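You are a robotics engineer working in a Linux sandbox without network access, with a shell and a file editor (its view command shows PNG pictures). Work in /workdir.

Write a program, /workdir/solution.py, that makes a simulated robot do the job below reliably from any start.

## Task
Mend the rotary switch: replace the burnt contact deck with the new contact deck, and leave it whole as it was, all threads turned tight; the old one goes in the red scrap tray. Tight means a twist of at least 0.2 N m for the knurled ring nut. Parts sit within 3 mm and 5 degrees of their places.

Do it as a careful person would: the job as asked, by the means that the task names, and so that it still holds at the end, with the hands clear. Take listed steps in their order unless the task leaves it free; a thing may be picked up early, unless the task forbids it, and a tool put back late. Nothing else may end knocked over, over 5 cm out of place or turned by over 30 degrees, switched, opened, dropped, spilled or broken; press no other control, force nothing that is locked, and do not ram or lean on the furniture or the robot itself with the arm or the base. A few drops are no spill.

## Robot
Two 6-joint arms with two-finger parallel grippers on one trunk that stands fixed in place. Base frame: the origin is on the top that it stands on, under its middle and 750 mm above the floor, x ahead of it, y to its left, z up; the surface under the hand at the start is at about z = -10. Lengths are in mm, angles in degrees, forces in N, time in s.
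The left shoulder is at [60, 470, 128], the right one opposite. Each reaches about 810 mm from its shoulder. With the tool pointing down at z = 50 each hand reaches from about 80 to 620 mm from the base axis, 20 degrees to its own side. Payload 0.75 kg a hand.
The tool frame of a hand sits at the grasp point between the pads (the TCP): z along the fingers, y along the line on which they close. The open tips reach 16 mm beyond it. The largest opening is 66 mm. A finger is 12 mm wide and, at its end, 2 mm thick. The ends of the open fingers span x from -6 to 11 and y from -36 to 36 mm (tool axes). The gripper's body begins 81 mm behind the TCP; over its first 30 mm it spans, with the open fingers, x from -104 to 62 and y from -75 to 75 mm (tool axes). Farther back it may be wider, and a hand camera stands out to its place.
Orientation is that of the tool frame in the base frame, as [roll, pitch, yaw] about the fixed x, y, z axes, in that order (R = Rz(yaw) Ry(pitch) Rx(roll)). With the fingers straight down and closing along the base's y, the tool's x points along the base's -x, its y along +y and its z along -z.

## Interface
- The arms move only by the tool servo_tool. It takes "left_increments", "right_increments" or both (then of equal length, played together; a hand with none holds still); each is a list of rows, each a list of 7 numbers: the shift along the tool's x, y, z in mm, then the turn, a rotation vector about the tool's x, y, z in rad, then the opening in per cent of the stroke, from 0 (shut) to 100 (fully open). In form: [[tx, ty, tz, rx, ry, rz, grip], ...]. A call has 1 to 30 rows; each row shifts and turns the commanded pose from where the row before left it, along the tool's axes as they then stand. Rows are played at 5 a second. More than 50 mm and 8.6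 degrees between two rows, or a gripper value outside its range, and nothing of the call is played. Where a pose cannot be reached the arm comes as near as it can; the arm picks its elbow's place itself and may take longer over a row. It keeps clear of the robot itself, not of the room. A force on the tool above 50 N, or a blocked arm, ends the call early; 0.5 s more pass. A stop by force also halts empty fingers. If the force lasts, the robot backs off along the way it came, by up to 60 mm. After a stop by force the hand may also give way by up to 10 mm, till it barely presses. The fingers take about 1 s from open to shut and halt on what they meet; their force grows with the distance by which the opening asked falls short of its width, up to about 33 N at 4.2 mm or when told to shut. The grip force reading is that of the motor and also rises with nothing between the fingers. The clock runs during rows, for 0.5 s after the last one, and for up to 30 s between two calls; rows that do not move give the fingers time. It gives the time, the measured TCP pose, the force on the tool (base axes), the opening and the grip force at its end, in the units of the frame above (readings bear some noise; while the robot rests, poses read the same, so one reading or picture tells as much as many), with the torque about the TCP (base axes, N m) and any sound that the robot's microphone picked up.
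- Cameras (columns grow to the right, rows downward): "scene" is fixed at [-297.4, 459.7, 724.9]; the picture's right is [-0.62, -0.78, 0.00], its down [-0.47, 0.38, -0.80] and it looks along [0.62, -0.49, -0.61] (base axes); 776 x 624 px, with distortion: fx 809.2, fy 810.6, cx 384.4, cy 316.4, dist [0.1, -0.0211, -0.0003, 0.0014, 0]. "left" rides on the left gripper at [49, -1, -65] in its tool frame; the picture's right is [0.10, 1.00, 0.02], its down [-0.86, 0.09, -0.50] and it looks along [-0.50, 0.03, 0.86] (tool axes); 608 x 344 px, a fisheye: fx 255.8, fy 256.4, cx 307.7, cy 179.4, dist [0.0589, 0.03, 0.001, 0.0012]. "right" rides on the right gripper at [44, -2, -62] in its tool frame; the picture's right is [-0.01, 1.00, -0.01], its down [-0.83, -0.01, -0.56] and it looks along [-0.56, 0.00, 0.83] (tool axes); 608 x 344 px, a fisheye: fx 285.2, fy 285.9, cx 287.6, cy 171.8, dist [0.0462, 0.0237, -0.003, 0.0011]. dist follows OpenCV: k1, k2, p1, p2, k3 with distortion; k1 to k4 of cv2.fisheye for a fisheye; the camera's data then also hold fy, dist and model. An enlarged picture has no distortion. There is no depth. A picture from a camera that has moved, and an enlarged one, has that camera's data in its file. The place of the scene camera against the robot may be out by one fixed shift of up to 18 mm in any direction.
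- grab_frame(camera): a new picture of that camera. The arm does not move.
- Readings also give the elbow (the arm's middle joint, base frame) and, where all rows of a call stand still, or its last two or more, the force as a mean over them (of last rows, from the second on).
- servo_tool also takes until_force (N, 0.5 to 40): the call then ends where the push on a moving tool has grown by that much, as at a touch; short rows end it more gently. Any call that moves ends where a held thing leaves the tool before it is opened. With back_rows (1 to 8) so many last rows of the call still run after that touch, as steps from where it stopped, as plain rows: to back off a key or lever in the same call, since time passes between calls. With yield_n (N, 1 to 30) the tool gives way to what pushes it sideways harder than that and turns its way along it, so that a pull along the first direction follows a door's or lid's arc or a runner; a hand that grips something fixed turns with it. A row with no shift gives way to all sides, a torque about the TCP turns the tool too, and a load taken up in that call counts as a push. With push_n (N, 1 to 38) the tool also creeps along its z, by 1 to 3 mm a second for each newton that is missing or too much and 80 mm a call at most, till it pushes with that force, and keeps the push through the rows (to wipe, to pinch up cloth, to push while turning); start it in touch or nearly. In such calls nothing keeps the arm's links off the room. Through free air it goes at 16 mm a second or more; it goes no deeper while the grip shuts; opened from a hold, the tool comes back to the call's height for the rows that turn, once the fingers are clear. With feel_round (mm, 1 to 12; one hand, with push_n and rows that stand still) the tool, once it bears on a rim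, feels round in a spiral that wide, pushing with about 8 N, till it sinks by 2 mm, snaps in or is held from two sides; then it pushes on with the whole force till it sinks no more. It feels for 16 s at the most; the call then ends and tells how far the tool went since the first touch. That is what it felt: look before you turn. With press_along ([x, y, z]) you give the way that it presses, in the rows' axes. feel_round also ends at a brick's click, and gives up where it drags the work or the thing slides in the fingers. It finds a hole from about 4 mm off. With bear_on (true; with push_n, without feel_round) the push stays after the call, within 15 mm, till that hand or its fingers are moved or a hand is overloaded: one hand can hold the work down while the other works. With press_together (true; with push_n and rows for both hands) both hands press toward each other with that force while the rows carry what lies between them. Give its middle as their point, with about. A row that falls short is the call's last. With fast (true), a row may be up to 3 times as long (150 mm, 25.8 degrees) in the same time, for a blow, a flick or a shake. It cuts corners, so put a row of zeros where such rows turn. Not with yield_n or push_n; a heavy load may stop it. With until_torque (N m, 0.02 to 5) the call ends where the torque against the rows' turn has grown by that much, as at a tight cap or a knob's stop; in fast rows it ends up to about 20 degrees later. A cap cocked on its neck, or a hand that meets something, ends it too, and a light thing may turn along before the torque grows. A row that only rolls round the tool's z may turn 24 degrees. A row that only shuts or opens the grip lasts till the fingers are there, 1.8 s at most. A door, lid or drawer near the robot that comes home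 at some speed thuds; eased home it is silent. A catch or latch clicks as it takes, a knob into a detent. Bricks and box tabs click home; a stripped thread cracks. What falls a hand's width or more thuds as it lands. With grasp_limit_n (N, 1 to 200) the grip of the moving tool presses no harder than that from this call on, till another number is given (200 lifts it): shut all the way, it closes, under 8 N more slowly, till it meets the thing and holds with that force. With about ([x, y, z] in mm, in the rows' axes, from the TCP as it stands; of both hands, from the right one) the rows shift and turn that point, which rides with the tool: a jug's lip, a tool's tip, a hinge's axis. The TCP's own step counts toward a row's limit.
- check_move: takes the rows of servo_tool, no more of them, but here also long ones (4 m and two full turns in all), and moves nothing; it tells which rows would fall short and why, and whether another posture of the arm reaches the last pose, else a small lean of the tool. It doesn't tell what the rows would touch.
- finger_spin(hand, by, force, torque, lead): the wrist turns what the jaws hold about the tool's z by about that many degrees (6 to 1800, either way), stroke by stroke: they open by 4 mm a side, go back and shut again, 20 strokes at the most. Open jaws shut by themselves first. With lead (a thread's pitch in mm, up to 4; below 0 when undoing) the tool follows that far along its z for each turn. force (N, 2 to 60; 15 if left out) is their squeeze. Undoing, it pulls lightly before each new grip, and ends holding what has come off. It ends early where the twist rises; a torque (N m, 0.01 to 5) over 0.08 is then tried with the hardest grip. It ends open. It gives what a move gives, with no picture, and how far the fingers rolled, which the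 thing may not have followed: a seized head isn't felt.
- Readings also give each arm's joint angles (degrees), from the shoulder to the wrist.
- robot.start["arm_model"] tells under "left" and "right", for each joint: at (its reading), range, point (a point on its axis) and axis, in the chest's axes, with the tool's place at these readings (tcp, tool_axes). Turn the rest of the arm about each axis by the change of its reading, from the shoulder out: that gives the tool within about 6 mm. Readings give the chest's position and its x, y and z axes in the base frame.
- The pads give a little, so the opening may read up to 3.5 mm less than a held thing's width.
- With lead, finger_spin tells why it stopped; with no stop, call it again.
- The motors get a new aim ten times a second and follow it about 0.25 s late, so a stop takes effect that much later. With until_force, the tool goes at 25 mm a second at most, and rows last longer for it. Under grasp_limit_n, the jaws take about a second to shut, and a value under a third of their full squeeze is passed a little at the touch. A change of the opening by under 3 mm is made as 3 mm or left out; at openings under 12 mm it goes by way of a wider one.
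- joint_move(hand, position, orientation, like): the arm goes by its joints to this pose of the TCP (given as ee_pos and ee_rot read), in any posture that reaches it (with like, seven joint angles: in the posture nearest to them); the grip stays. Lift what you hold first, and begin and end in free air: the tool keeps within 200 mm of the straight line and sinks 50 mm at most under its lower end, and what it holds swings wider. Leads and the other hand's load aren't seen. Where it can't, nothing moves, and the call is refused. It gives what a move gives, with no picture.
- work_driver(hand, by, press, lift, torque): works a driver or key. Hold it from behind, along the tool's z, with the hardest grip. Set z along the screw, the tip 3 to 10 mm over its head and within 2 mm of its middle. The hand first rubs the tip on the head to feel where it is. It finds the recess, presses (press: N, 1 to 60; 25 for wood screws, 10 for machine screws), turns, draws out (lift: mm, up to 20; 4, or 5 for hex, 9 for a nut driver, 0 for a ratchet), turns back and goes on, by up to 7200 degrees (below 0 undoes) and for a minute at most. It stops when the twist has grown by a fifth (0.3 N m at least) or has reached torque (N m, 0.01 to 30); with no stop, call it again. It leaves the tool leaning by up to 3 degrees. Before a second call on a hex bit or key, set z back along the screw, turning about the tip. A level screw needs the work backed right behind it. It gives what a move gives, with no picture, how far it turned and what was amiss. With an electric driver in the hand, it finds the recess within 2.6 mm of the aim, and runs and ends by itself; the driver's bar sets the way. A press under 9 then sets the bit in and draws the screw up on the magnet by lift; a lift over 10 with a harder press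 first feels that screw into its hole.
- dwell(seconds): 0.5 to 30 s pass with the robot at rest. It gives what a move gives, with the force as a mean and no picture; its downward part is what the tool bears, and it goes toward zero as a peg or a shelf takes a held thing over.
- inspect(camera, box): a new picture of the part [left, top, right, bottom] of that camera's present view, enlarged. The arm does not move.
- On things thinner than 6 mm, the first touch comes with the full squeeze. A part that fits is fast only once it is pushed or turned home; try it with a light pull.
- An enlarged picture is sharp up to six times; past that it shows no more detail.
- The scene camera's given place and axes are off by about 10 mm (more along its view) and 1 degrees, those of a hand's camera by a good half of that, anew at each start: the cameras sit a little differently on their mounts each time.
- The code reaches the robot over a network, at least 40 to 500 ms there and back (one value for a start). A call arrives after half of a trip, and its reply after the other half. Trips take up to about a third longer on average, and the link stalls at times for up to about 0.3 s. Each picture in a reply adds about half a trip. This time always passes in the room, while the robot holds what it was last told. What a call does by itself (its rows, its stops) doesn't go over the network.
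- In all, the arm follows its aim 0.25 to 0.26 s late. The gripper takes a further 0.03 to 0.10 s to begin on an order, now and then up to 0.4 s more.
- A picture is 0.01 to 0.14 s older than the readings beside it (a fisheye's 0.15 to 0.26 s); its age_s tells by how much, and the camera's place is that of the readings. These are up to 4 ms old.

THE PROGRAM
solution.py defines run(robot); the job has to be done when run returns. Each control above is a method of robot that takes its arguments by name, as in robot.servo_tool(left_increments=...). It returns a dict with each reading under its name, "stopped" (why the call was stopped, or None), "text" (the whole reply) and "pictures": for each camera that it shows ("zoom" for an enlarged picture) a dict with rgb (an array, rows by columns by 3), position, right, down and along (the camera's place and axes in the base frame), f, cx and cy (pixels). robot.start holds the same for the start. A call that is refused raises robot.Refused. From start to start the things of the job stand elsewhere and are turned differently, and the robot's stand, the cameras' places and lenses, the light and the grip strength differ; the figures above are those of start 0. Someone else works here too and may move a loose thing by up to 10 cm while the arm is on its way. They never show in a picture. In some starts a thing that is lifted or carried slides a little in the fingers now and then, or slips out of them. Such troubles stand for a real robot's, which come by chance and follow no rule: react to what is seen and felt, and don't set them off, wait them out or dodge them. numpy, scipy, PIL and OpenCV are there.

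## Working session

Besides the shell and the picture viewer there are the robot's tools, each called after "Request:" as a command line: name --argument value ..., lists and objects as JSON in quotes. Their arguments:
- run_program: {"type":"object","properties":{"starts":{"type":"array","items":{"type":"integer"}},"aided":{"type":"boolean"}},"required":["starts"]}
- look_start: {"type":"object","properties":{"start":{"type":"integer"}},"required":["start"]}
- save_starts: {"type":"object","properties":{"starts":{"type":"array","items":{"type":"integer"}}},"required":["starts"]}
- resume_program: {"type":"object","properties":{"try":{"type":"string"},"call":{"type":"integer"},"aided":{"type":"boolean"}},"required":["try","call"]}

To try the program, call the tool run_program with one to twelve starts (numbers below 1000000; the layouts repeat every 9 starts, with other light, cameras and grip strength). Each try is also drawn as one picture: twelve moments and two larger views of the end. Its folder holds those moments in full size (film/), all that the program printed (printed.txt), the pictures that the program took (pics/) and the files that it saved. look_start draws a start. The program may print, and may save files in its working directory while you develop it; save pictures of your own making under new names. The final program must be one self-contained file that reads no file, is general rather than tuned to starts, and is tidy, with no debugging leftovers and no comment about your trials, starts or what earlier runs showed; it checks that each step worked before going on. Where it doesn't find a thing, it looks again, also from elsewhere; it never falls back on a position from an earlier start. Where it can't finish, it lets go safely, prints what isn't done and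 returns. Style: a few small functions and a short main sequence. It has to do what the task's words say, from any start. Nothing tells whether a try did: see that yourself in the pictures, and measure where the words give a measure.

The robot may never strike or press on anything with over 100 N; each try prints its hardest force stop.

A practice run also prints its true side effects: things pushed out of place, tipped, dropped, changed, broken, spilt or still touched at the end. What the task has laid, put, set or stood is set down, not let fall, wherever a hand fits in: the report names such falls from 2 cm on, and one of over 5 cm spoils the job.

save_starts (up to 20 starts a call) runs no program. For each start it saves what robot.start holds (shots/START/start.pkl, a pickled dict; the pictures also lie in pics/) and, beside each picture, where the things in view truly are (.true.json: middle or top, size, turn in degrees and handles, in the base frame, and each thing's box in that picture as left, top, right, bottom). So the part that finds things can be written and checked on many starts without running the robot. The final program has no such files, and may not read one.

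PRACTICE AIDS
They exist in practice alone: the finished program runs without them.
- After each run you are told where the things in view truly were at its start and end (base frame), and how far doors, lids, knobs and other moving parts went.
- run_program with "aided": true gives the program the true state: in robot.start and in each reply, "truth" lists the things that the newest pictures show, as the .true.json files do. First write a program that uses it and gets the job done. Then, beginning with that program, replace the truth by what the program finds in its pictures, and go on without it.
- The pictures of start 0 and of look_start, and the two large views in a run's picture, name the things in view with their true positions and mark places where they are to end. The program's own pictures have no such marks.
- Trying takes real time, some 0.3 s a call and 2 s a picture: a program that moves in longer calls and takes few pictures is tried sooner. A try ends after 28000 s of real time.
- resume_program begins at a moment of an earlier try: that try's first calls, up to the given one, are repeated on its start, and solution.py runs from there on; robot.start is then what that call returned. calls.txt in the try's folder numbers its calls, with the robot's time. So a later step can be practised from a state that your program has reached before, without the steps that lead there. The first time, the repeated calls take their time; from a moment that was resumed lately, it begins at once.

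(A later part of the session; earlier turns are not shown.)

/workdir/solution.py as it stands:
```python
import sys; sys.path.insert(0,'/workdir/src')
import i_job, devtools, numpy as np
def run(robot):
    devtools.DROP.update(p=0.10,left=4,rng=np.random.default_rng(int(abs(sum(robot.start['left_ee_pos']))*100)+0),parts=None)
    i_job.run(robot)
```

```bash
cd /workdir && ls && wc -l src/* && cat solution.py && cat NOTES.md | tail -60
```

```text
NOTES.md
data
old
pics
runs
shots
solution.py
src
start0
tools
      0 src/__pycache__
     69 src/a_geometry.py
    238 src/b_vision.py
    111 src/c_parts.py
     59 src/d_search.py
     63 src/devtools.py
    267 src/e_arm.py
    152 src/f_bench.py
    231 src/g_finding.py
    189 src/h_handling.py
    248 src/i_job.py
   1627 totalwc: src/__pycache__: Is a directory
```

```bash
cd /workdir && cat src/i_job.py
```

```text
from h_handling import *


# ---------------------------------------------------------------- work on the spindle

THREAD = 6.0  # how far above its seat the nut leaves the thread


def is_seated(bench, part, depth, slack):
    """Whether a part is seen to sit straight on the spindle, less than slack mm over this depth; the knob must have snapped."""
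    if part in bench.stack:
        find_on_spindle(bench, part)
    if part not in bench.stack or bench.stack[part][2, 3] > depth + slack or norm(twist(bench.stack[part])[3:]) > 4.5:
        return False
    bench.stack[part] = shift(z=depth)
    return part is not bench.knob or "snap" in bench.worker.sound


def sink(bench, arm, aim, depth):
    """Lower the held part, wiggling it towards the aim where it meets a rim; tells whether it got down to this depth."""
    for wiggles_left in (3, 2, 1, 0):
        arm.creep(depth + inv(arm.grip)[2, 3] - 6, 6)
        x, y, z = (inv(bench.switch) @ arm.tool @ arm.grip)[:3, 3]
        log('  down', twist(inv(bench.switch) @ arm.tool @ arm.grip), depth, arm.force)
        if z < depth + 3 or np.hypot(x, y) > 3.5:
            return np.hypot(x, y) <= 3.5
        if wiggles_left:
            arm.wiggle(bench.switch[:3, :2] @ (aim - (x, y)) * 1.8)
    return False


def lower_onto(bench, arm, depth):
    """Feel the held part down the spindle to this depth, trying round about the axis where it doesn't go."""
    part = arm.load
    travel(bench, arm, bench.switch @ shift(z=bench.knob.entry + 14) @ inv(arm.grip))
    for attempt in range(5):
        aside = spin(137.5 * attempt)[:2, 0] * 0.9 * np.sqrt(attempt)
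        for height in sorted({bench.knob.entry if attempt == 0 else part.entry, part.entry})[::-1]:
            check_hold(bench, arm)
            arm.reach(bench.switch @ shift(*aside, height + 4) @ inv(arm.grip), 0.8)
        log('  try', attempt, aside, twist(inv(bench.switch) @ arm.tool @ arm.grip))
        if sink(bench, arm, aside, depth):
            return
        arm.glide(shift(z=part.entry + 9 - (arm.tool @ arm.grip)[2, 3]) @ arm.tool, free=False)
    raise Setback(f"the {part.name} doesn't go onto the spindle")


def press_home(arm):
    """Push the held knob until it snaps onto the shaft, rocking it between the pushes."""
    for _ in range(3):
        if arm.press(44):
            return
        arm.wiggle((0, 0, 0))


def grip_nut(bench, roll, aside=0.0):
    """Take a new grip on the nut, with the wrist's last joint at this angle."""
    arm, span = bench.worker, span_of(bench.nut, pose())
    arm.open_to(span + GAPE)
    arm.roll(roll - arm.roll_at(arm.command))
    arm.reach(hanging(apply(bench.switch, (0, 0, bench.nut.seat + 19)), yaw_of(arm.tool @ DOWN)) @ shift(x=-aside), 1.2)
    arm.open_to(0)
    if not arm.spans(span):
        raise Setback("the fingers missed the ring nut")


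def unscrew(bench):
    for _ in range(8):
        grip_nut(bench, -155)
        bench.worker.roll(310)
        log('  stroke', bench.worker.torque, bench.worker.width, (inv(bench.switch) @ bench.worker.tool)[:3, 3])
    bench.worker.open_to(bench.worker.width + GAPE)
    find_on_spindle(bench, bench.nut)


def nip_up(bench, running):
    """Turn the nut on in small steps; tells whether its twist got well over the 0.2 N m that is asked."""
    arm = bench.worker
    for aim in (0.36, 0.32, 0.28, 0.25):
        grip_nut(bench, 15, 2)
        twists = []
        while len(twists) < 10:
            arm.roll(-3)
            twists.append(arm.torque - running)
            log('     ramp', arm.torque)
            if twists[-1] > aim:
                log('  tight', arm.torque, running, aim)
                print(f"The ring nut took a twist of {twists[-1]:.2f} N m.")
                return True
        if max(twists) < 0.1:
            break
    return False


def tighten(bench):
    """Run the nut down until its twist rises over what the wrist's friction reads as; tells whether it came tight."""
    arm, running, tight = bench.worker, [0.06], False
    for _ in range(13):
        grip_nut(bench, 155)
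        if arm.roll(-310, 12, until_torque=0.2):
            running.append(arm.torque)
            log('  stroke', arm.torque, arm.width, (inv(bench.switch) @ arm.tool)[:3, 3])
        elif nip_up(bench, np.median(running)):
            tight = True
            break
    arm.open_to(arm.width + GAPE)
    return tight


# ---------------------------------------------------------------- the steps of the job

def take_off(bench, part):
    arm = bench.worker
    locate(bench, part)
    if part is bench.nut and part in bench.stack and not part.fallen:
        view_switch(bench, 90)
        unscrew(bench)
    if part in bench.stack:
        pick(bench, part, fitting_grasp(bench, arm, part, part.place))
        set_aside(bench, arm, arm)
    clear_away(bench, part)


def clear_away(bench, part):
    """See that a part which has fallen doesn't stay on or beside the switch."""
    locate(bench, part)
    if norm((part.place - bench.switch)[:2, 3]) < 85:
        grasp = shifting_grasp(bench, part, part.place)
        pick(bench, part, grasp)
        set_aside(bench, grasp.arm, bench.worker)


def in_tray(bench, part):
    x, y, z = np.abs(apply(inv(bench.tray.place) @ part.place, part.shape.middle))
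    return x < 45 and y < 30 and z < 30


def scrap(bench, part):
    tray = bench.tray
    locate(bench, tray)
    locate(bench, part)
    if in_tray(bench, part) and not (part.fallen and shifting_grasp(bench, part, part.place).cost < 40):
        return
    arm = min(bench.arms, key=lambda arm: norm(tray.place[:3, 3] - arm.shoulder))
    pick(bench, part, make_ready(bench, arm, part))
    over = min((hanging((0, 0, 0), yaw) for yaw in (90, 270)), key=lambda T: abs(arm.roll_at(tray.place @ T)))
    travel(bench, arm, tray.place @ over @ shift(-25, 0, -170))
    look_at(bench, arm, tray)
    put_down(bench, arm, shift(*tray.place[:2, 3], 4) @ spin(yaw_of(tray.place @ over @ arm.grip)))
    travel(bench, arm, tray.place @ over @ shift(0, 0, -150))
    look_at(bench, arm, tray)
    look_at(bench, arm, part)
    if not in_tray(bench, part):
        raise Setback(f"the {part.name} is not in the tray")


def put_on(bench, part, slack=2.6):
    arm, depth = bench.worker, part.seat + THREAD * (part is bench.nut)
    locate(bench, part)
    if is_seated(bench, part, depth, slack):
        return
    clear_away(bench, part)
    grasp = make_ready(bench, arm, part)
    yaw, was = min(part.yaws, key=lambda yaw: abs(wrap(yaw - heading(grasp.pose)))), part.place
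    view_switch(bench, yaw)
    pick(bench, part, grasp)
    if bite(part, arm.grip) < bite(part, inv(grasp.pose)) - 4:
        put_down(bench, arm, was)
        raise Setback(f"the {part.name} has slid in the fingers")
    arm.grip = arm.grip @ spin(heading(grasp.pose) - yaw)
    lower_onto(bench, arm, depth + 4 * (part is bench.knob))
    if part is bench.knob:
        press_home(arm)
        log('  pushed', twist(inv(bench.switch) @ arm.tool @ arm.grip), depth, arm.force)
    bench.stack[part] = shift(z=depth)
    let_go(arm)
    if not is_seated(bench, part, depth, slack):
        raise Setback(f"the {part.name} is not seated")


def screw_on(bench, nut):
    put_on(bench, nut, slack=THREAD)
    if not (tighten(bench) and is_seated(bench, nut, nut.seat, 4)):
        take_off(bench, nut)
        raise Setback("the ring nut doesn't come tight on its seat")


def recover(bench):
    """Get the hands clear and empty after a setback, and note what they have lost."""
    for arm in bench.arms:
        arm.note(arm.robot.dwell(seconds=1))
        if arm.load and (arm.load in bench.stack or not arm.spans(arm.span)):
            log('LOST', arm.load.name, twist(arm.tool))
            arm.load.lost_at, arm.load.fallen, arm.load = arm.tool[:3, 3] * (1, 1, 0), True, None
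        if not arm.load:
            arm.open_to(arm.width + GAPE)
        arm.glide(hanging((*arm.tool[:2, 3], max(150, arm.tool[2, 3])), heading(arm.tool)), 6, free=False)
    for arm in bench.arms:
        if arm.load:
            set_aside(bench, arm, arm)


def stand_down(bench):
    """Set down whatever the hands still hold, and take them out of the way."""
    recover(bench)
    for arm in bench.arms:
        retire(bench, arm)


def describe(step, *parts):
    return " the ".join([step.__name__.replace("_", " "), *(part.name for part in parts)])


def persist(bench, step, *parts):
    """Do a step; after a setback, take it up again from how things then stand."""
    for attempt in range(10):
        try:
            log('STEP', step.__name__, *[part.name for part in parts])
            import devtools; devtools.save(bench)  # DEV
            if attempt:
                recover(bench)
            return step(bench, *parts)
        except Setback as setback:
            log('SETBACK', setback)
            print(f"Setback in trying to {describe(step, *parts)}: {setback}.")
    raise Trouble(f"every try to {describe(step, *parts)} has failed")


def run(robot):
    import devtools; robot = devtools.Log(robot)  # DEV
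    bench = Bench(robot)
    devtools.STATE['bench'] = bench  # DEV
    steps = [(take_off, bench.knob), (take_off, bench.nut), (take_off, bench.plate), (scrap, bench.burnt),
             (put_on, bench.deck), (put_on, bench.plate), (screw_on, bench.nut), (put_on, bench.knob)]
    try:
        persist(bench, survey)
        while steps:
            persist(bench, *steps[0])
            del steps[0]
        print("The switch is mended.")
    except Exception as trouble:
        import traceback; log(traceback.format_exc())  # DEV
        print(f"Stopped: {trouble}. Still to do: {', '.join(describe(*step) for step in steps)}.")
    try:
        persist(bench, stand_down)
    except Exception as trouble:
        import traceback; log(traceback.format_exc())  # DEV
        print(f"The hands are not clear: {trouble}.")
```

```bash
cd /workdir && cat src/g_finding.py src/h_handling.py
```

```text
from f_bench import *


# ---------------------------------------------------------------- finding the switch

def seek(shape, views):
    """The best match of an upright shape in the arms' views: its score, and the arm that saw it with its pose."""
    return best((score, (arm, T)) for arm, picture in views for score, T in [hunt(picture, shape)])


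def seek_switch(bench):
    for yaws in SCANS:
        score, found = seek(bench.switch_shape(), scan(bench, yaws))
        if score > 0.62:
            return found
    raise Trouble("the switch is nowhere to be seen")


def sight_switch(bench, arm, rough=False):
    """The switch's pose as the hand sees it."""
    picture, shape = arm.look(), bench.switch_shape()
    share, T = fit(picture, shape, bench.switch, (5, 5, 5, 1.5, 1.5, 2))
    if rough or share < 0.7:
        guesses = [bench.switch @ spin(yaw + flip) for yaw in (-8, 0, 8) for flip in {0, 180 * rough}]
        slid = [slide(picture, shape, guess, 50)[1] for guess in guesses]
        fits = [fit(picture, shape, T, (20, 20, 20, 6, 6, 10), reaches=(24, 16, 10, 6, 4, 3)) for T in slid]
        share, T = best([(share, T), *fits])
    log('  switch', share, twist(inv(bench.switch) @ T))
    if share < 0.3:
        raise Setback("the switch doesn't look as it should")
    return T


def upright(T):
    """The turn that stands T upright."""
    return pose(turn=np.degrees(np.cross(T[:3, 2], (0, 0, 1))))


def settle_switch(bench, arm, seen):
    """Take the switch to stand level on the table where this hand sees it."""
    tcp = pose(arm.tool[:3, 3])
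    level = tcp @ upright(seen) @ inv(tcp) @ seen
    bench.switch = shift(*level[:2, 3]) @ spin(yaw_of(level))
    arm.anchor(seen, bench.switch)


def measure_switch(bench, arm):
    """Find the switch's size and heading from how it seems to shift as the hand moves over it."""
    eyes, sights = [], []
    for x, y in ((-35, 10), (35, 10), (35, -25), (-35, -25), (0, 0)):
        arm.glide(bench.switch @ hanging((x, y, 158), 90), 15)
        seen = sight_switch(bench, arm)
        eyes.append((arm.tool @ arm.mount)[:3, 3])
        sights.append(apply(seen, (0, 0, 55)) - eyes[-1])
    eyes, sights = ((np.array(v) - np.mean(v, axis=0)) @ (1, 1j, 0) for v in (eyes, sights))
    ratio = -np.vdot(sights, eyes) / np.vdot(sights, sights)
    log('measure', abs(ratio) * bench.scale, np.angle(ratio, deg=True), np.abs(eyes + ratio * sights))
    bench.resize(abs(ratio))
    bench.switch = bench.switch @ spin(np.angle(ratio, deg=True))
    arm.anchor(seen, bench.switch)
    settle_switch(bench, arm, sight_switch(bench, arm))


def survey(bench):
    """Find the switch, tie both hands' readings to it, then map the table and find the new deck and the tray."""
    for arm in bench.arms:
        for yaw in (20, 60, -15):
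            travel(bench, arm, home(arm, yaw))
            if arm.calibrate():
                break
    settle_switch(bench, *seek_switch(bench))
    near, far = sorted(bench.arms, key=lambda arm: norm(bench.switch[:3, 3] - arm.shoulder))
    travel(bench, near, hanging(bench.switch[:3, 3] + (0, 0, 185)))
    settle_switch(bench, near, sight_switch(bench, near, rough=True))
    measure_switch(bench, near)
    retire(bench, near)
    travel(bench, far, bench.switch @ hanging((0, 15, 190), 90))
    far.anchor(sight_switch(bench, far, rough=True), bench.switch)
    bench.worker = min(bench.arms, key=lambda arm: norm(arm.as_read(bench.switch)[:3, 3] - arm.shoulder))
    views = list(scan(bench, SCANS[0][::-1]))
    bench.map_table(np.any([bare_table(picture) for _, picture in views], axis=0))
    for thing in (bench.tray, bench.deck):
        score, (_, thing.place) = seek(thing.shape, views)
        log('seek', thing.name, score, twist(thing.place))
        if score < 0.62:
            thing.lost_at = np.array([bench.switch[0, 3], 0, 0])
            search(bench, thing)
    log('worker', bench.worker.side, twist(bench.switch), [(twist(pose(a.offset, a.skew))) for a in bench.arms])


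def view_switch(bench, yaw):
    """Bring the empty hand over the switch and tie its readings to it for this yaw."""
    arm = bench.worker
    retire(bench, bench.other(arm))
    travel(bench, arm, bench.switch @ hanging((0, 0, 140 * bench.scale), yaw))
    arm.open_to(66)
    arm.anchor(sight_switch(bench, arm), bench.switch)


# ---------------------------------------------------------------- finding the parts

def find_on_spindle(bench, part):
    """Look whether, and how, a part sits on the spindle."""
    view_switch(bench, 90)
    picture, rest = bench.worker.look(), [(bench.switch_shape(without=part), bench.switch)]
    bench.stack.pop(part, None)
    part.place, part.lost_at = None, bench.switch[:3, 3]
    for yaws, enough in (((0,), 0.65), (range(0, part.period, 10), 0.5)):
        share, T = best(fit(picture, part.shape, bench.switch @ shift(z=z) @ spin(yaw), (1, 1, 4, 1, 1, 5), rest)
                        for z in np.arange(part.seat, bench.knob.entry + 3, 3.5) for yaw in yaws)
        log('  spindle', part.name, share, twist(inv(bench.switch @ shift(z=part.seat)) @ T))
        if share > enough:
            part.place = by_its_print(bench, picture, T) if part is bench.plate else T
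            bench.stack[part] = inv(bench.switch) @ part.place
            return


def by_its_print(bench, picture, T):
    """Of the scale plate's two poses that have the outline T, the one that has the print on the right face."""
    middle = bench.plate.shape.middle
    eye, over = apply(inv(T), picture.place[:3, 3]) - middle, T @ pose(middle, (0, 180, 0)) @ pose(-middle)
    if abs(eye[2]) < 0.25 * norm(eye):
        return T
    shown, hidden = (T, over) if eye[2] > 0 else (over, T)
    strip = np.array([[(x, y, 7.9) for x in np.arange(-9, 9, 0.5)] for y in np.arange(17, 24, 0.5)]) * bench.scale
    strips = np.concatenate([apply(shown @ spin(yaw), strip) for yaw in (0, 90, 180, 270)])
    red = picture.sample(picture.project(strips))[..., 0]
    ink = red < 0.85 * cv2.morphologyEx(red, cv2.MORPH_CLOSE, np.ones((1, 9)))
    log('  print', ink[in_sight(picture, strips)].mean())
    return shown if ink[in_sight(picture, strips)].mean() > 0.04 else hidden


def could_show(bench, picture, thing, T):
    """Whether a thing could lie at T and be seen there: not in something large, nor behind the spindle or the fingers."""
    middle = apply(T, thing.shape.middle)
    line = apply(inv(bench.switch), np.linspace(middle, picture.place[:3, 3]))
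    hidden = middle[2] < bench.deck.seat and (np.abs(line) < (15, 15, bench.knob.entry)).all(axis=1).any()
    covered = thing is not bench.tray and in_sight(picture, apply(T, thing.outline)).mean() < 0.55
    return not hidden and not covered and bench.beyond[cells(middle)] < 5


def recognise(bench, picture, thing, guess, least):
    """The pose in which a thing lies near a guessed one: as guessed, on another face or propped up. None under the least score."""
    shape, below = thing.shape, bench.scene(thing)
    spot = np.r_[apply(guess, shape.middle)[:2], apply(guess, shape.corners)[:, 2].min()]
    turned = [pose(spot) @ spin(yaw) @ pose(-spot) @ guess for yaw in range(0, thing.period, 30)]
    score, T = match_near(picture, shape, turned, 40, below)
    log('  seen', thing.name, score, twist(inv(guess) @ T))
    for props, enough in (((0,), 0.84), ((20, 45), 0.68)):
        if score < enough and thing is not bench.tray:
            guesses = [T for prop in props for T in thing.lying(spot, prop)]
            other, otherwise = match_near(picture, shape, guesses, 40, below, 3 + props[0])
            score, T = (other, otherwise) if other > score + 0.03 else (score, T)
            log('  seen more', props, other, T[:3, 3], tilt_of(T))
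    return T if score > least and could_show(bench, picture, thing, T) else None


def look_at(bench, arm, part):
    """Look from close by where a part lies."""
    if part in bench.stack:
        return arm.anchor(sight_switch(bench, arm), bench.switch)
    was, picture = part.place, arm.look()
    part.place, part.lost_at = recognise(bench, picture, part, was, 0.49), was[:3, 3] * (1, 1, 0)
    if part.place is None:
        raise Setback(f"the {part.name} is not where it was")
    if part is bench.plate:
        part.place = by_its_print(bench, picture, part.place)
    period = part.period if tilt_of(part.place) < 30 else part.outline_period
    part.place = min((part.place @ spin(yaw) for yaw in range(0, 360, period)), key=lambda T: norm(T - was))


def strangers(bench, thing, pictures):
    """The spots nearest to where a thing was lost at which the pictures show something unknown on the table."""
    spots = []
    for picture in pictures:
        pixels, known = picture.project(GRID), draw(picture, bench.scene(thing))[0] > 0
        table = picture.shows(pixels) & ~known[picture.index(pixels)] & (bench.beyond < 0) & (norm(GRID, axis=-1) > 56)
        for spot in blobs(bare_table(picture, table) | (distances(table) < 10), thing.shape.radius):
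            if spot[0] > 0 and norm(spot) < FAR and all(norm(spot - other) > 30 for other in spots):
                spots.append(spot)
    log('  strangers', *spots)
    return sorted(spots, key=lambda spot: norm(spot - thing.lost_at))[:8]


def look_over(bench, thing, spot):
    """Bring an open hand high over a spot, its camera on the side away from the switch; None if neither gets there."""
    x, y = bench.switch[:2, 3] - spot[:2]
    views = [(abs(turn) / 90, hanging((*spot[:2], 175), np.degrees(np.arctan2(y, x)) + turn) @ shift(x=45))
             for turn in range(-150, 181, 30)]
    cost, arm, T = min(((cost + bench.strain(arm, T, thing, pose(spot)), arm, T) for cost, T in views for arm in bench.arms),
                       key=lambda view: view[0])
    log('lead', thing.name, spot, arm.side, cost)
    if cost > 30:
        return None
    retire(bench, bench.other(arm))
    travel(bench, arm, T)
    arm.open_to(66)
    return arm


def leads(bench, thing):
    """Spots where a lost thing may be: where something unknown covers the table, or on what is known."""
    beside = apply(bench.switch, [(0, -45, 6), (48, 0, 6), (0, 45, 6), (-48, 0, 6), (0, 0, thing.seat)])
    hiding = sorted([*beside, *(T[:3, 3] for _, T in bench.scene(thing)[1:])], key=lambda spot: norm(spot - thing.lost_at))
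    arm = look_over(bench, thing, thing.lost_at)
    at_once = strangers(bench, thing, [arm.look(wide=True)] if arm else [])
    yield from [spot for spot in at_once + hiding if norm(spot - thing.lost_at) < 135]
    for yaws in SCANS:
        yield from strangers(bench, thing, [picture for _, picture in scan(bench, yaws)])
    yield from hiding


def search(bench, thing):
    """Look from above at one lead after another until a lost thing shows."""
    thing.place = None
    for spot in leads(bench, thing):
        arm = look_over(bench, thing, spot)
        thing.place = recognise(bench, arm.look(), thing, pose(spot), 0.61) if arm else None
        if thing.place is not None:
            return
    raise Trouble(f"the {thing.name} is nowhere to be seen")


def locate(bench, thing):
    """Find a thing again that has gone from where it was."""
    if thing in bench.stack:
        thing.place = bench.switch @ bench.stack[thing]
    if thing.place is None and thing is not bench.tray and norm(thing.lost_at - bench.switch[:3, 3]) < 60:
        find_on_spindle(bench, thing)
    if thing.place is None:
        search(bench, thing)
from g_finding import *


# ---------------------------------------------------------------- choosing grasps and places

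LEANS = (0, 20, 45, 62, 90, 118, 135, 160, 180, -20, -45, -62, -90, -118, -135, -160)
Grasp = namedtuple("Grasp", "cost arm pose")  # the tool's pose is given in the part's frame


def cheapest(grasps):
    return min(grasps, key=lambda grasp: grasp.cost)


def fitting_grasp(bench, arm, part, place):
    """The best grasp with which this arm could take a part from this place and fit it."""
    grasps = []
    for yaw in part.yaws:
        roll = abs(arm.roll_at(bench.switch @ part.grasp(yaw)))
        for T in (spin(turn) @ part.grasp(yaw) for turn in range(0, 360, max(part.period, 30))):
            cost = bench.strain(arm, place @ T, part, place) + max(0, roll - 168) + roll / 400 + max(0, tilt_of(place) - 8)
            grasps.append(Grasp(cost, arm, T))
    return cheapest(grasps)


def rest_for(part, grasp):
    """The most upright way to lie in which a part can be set down out of this grasp."""
    return min(part.rests, key=lambda rest: max(tilt_of(rest @ grasp @ DOWN), 68))


def shifting_grasp(bench, part, place):
    """The best grasp of either arm, from any side, for moving a part from this place and getting it more upright."""
    grasps = [fitting_grasp(bench, arm, part, place) for arm in bench.arms]
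    pinch = (0, 0, part.core) - 3 * place[2, :3]
    for yaw in range(0, 360, 30 if part is bench.nut else 90):
        for lean in (0, 180) if part in bench.stack else LEANS:
            T = hanging(pinch, yaw, lean) @ inv(TIP)
            if tilt_of(place @ T @ DOWN) < 52:
                rest = rest_for(part, T)
                cost = 1 + tilt_of(rest) / 15 + sum((tilt_of(P @ T @ DOWN) / 50) ** 2 for P in (place, rest))
                grasps += [Grasp(cost + bench.strain(arm, place @ T, part, place), arm, T) for arm in bench.arms]
    return cheapest(grasps)


def roomy_spots(bench, part, arms):
    """Spots on the bare table, the best first: clear of other things, near the switch and in reach of just these arms."""
    free = bench.bare.copy()
    free[cells(bench.obstacles(part))] = False
    if bench.tray.place is None:
        free &= norm(GRID - bench.tray.lost_at, axis=-1) > 130
    remote = np.interp(norm(GRID - bench.switch[:3, 3], axis=-1), (0, 260, 1000), (0, 8, 150))
    merit = np.minimum(distances(free), 72) - remote - np.maximum(0, 150 - GRID[..., 0])
    for arm in bench.arms:
        stretch = norm((GRID - arm.shoulder)[..., :2], axis=-1)
        merit -= np.interp(stretch, *(((0, 290, 380, 530, 1000), (600, 0, 0, 10, 950)) if arm in arms else ((560, 620), (8, 0))))
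    return GRID[::3, ::3].reshape(-1, 3)[np.argsort(-merit[::3, ::3], axis=None)]


def free_spot(bench, arm, taker):
    """A pose on the bare table where the arm can set its load down, and from which the taker can go on with it."""
    part, grasp = arm.load, inv(arm.grip)
    x, _, z = (rest_for(part, grasp) @ grasp)[2, :3]
    turn = hanging((0, 0, 0), 0, np.clip(np.degrees(np.arctan2(x, -z)), -45, 45)) @ arm.grip
    lying = part.shape.grounded(pose(turn=turn[:3, :3]) @ pose(-part.shape.middle))

    def cost(T):
        next_grasp = fitting_grasp(bench, taker, part, T) if tilt_of(T) < 8 else shifting_grasp(bench, part, T)
        return bench.strain(arm, T @ grasp, part, T) + next_grasp.cost + abs(wrap(heading(T @ grasp) - heading(arm.tool))) / 150

    spots = roomy_spots(bench, part, (arm, taker))
    places = [(rank, pose(spots[rank ** 2]) @ spin(yaw) @ lying) for rank in range(14) for yaw in range(0, 360, 15)]
    return min(places, key=lambda pair: 0.15 * pair[0] + cost(pair[1]))[1]


# ---------------------------------------------------------------- picking up and putting down

def check_hold(bench, arm):
    """Look how the held part lies between the fingers."""
    part, picture = arm.load, arm.look()
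    picture.fingers = [(finger_shape(arm.width, -45, apply(arm.grip, part.shape.corners)[:, 2].min()), arm.tool)]
    axes = np.abs(arm.grip[:3, :3].T)
    doubt = np.r_[axes @ (3, 1, 3), axes @ ((0.7, 1, 0.01) if part is bench.nut else (1, 2, 1.5))]
    guesses = [arm.tool @ shift(x, 0, z) @ arm.grip for x in (0, -3, 3) for z in (0, -2, 3, 6)]
    below = bench.scene(part)
    share, T = best(fit(picture, part.shape, T, doubt, below) for T in guesses)
    log('  held', part.name, share, 'moved', twist(inv(arm.tool @ arm.grip) @ T), 'in tool', (inv(arm.tool) @ T)[:3, 3], 'w', arm.width)
    if share > 0.35:
        arm.grip = inv(arm.tool) @ T


def bite(part, grip):
    """How far a part reaches in between the fingers."""
    return TIP[2, 3] - apply(grip, part.outline)[:, 2].min()


def hover(bench, part, grasp):
    """Bring the open hand just short of a grasp, looking until the part is seen to lie still before it."""
    arm, depth = grasp.arm, bite(part, inv(grasp.pose))
    retire(bench, bench.other(arm))
    arm.open_to(span_of(part, inv(grasp.pose)) + 2 * GAPE)
    travel(bench, arm, part.place @ grasp.pose @ shift(z=-depth - 36))
    for _ in range(5):
        look_at(bench, arm, part)
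        if bench.strain(arm, part.place @ grasp.pose, part, part.place) > grasp.cost + 8:
            raise Setback(f"the {part.name} calls for another grasp")
        short = part.place @ grasp.pose @ shift(z=-depth - 13)
        if norm(twist(inv(arm.tool) @ short)) < 7:
            return arm.reach(short @ shift(z=5), 1.5)
        travel(bench, arm, short)
        arm.reach(short, 3)
    raise Setback(f"the hand doesn't get over the {part.name}")


def close_on(bench, part, grasp):
    """Lower the fingers round a part, by feel where they come near what it lies on, and grip it."""
    arm, goal, span = grasp.arm, part.place @ grasp.pose, span_of(part, inv(grasp.pose))
    gap = apply(goal @ TIP, [(-5, 0, 0), (5, 0, 0)])[:, 2].min() - apply(part.place, part.outline)[:, 2].min()
    by_feel = 10 if grasp.cost > 1.5 else 2.5 if gap < 2.5 else 0
    arm.open_to(span + GAPE)
    arm.reach(shift(z=by_feel) @ goal, 1.2)
    if by_feel:
        arm.creep(goal[2, 3] - (3 if gap < 1 and part not in bench.stack else -0.5), 3)
    arm.open_to(0)
    log('  gripped', arm.width, span, twist(inv(arm.tool) @ goal))
    if not arm.spans(span):
        raise Setback(f"the fingers missed the {part.name}")
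    x, _, z = (inv(arm.tool) @ goal)[:3, 3]
    arm.load, arm.grip, arm.span, part.place = part, shift(x, 0, z) @ inv(grasp.pose), span, None


def pick(bench, part, grasp):
    """Grip a part, on the table or on the spindle, lift it clear and see how it is held."""
    arm = grasp.arm
    log('pick', arm.side, part.name, heading(grasp.pose), tilt_of(grasp.pose @ DOWN), grasp.cost, twist(part.place))
    if grasp.cost > 40:
        raise Trouble(f"no hand can get at the {part.name}")
    hover(bench, part, grasp)
    close_on(bench, part, grasp)
    if part in bench.stack:
        draw_off(bench, arm, part)
    else:
        arm.glide(shift(z=20) @ arm.tool)
    check_hold(bench, arm)


def draw_off(bench, arm, part):
    """Pull the gripped part straight up until it is off the spindle."""
    if not arm.creep(arm.tool[2, 3] + 8, 32 if part is bench.knob else 15):
        let_go(arm)
        raise Setback(f"the {part.name} doesn't come off")
    arm.rise(bench.knob.entry - apply(bench.stack.pop(part), part.outline)[:, 2].min())


def let_go(arm):
    """Ease off, open the fingers and draw them back."""
    part, arm.load = arm.load, None
    part.place, part.fallen = arm.tool @ arm.grip, False
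    arm.glide(arm.tool, free=False)
    arm.open_to(arm.span + GAPE)
    arm.glide(shift(z=26 + bite(part, arm.grip)) @ arm.tool, free=False)


def put_down(bench, arm, T):
    """Lower the held part at T until it touches, and let go."""
    log('put_down', arm.side, arm.load.name, twist(T), tilt_of(T))
    travel(bench, arm, shift(z=26) @ T @ inv(arm.grip))
    check_hold(bench, arm)
    arm.reach(shift(z=16) @ T @ inv(arm.grip), 4)
    arm.creep((T @ inv(arm.grip))[2, 3] - 14, 4)
    log('  touched at', twist(inv(T) @ arm.tool @ arm.grip))
    if (arm.tool @ arm.grip - T)[2, 3] > 11:
        bench.bare &= norm(GRID - T[:3, 3], axis=-1) > 30
        raise Setback(f"something lies under the {arm.load.name}")
    let_go(arm)


def set_aside(bench, arm, taker):
    put_down(bench, arm, free_spot(bench, arm, taker))


def make_ready(bench, arm, part):
    """A grasp with which the arm can fit a part. While it lies awkwardly or out of reach, either arm shifts it first."""
    import devtools; devtools.misplace(bench, part)  # DEV
    for _ in range(4):
        fitting, shifting = fitting_grasp(bench, arm, part, part.place), shifting_grasp(bench, part, part.place)
        if fitting.cost < shifting.cost + 2.5:
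            return fitting
        pick(bench, part, shifting)
        set_aside(bench, shifting.arm, arm)
    raise Setback(f"the {part.name} doesn't come to lie right")
```

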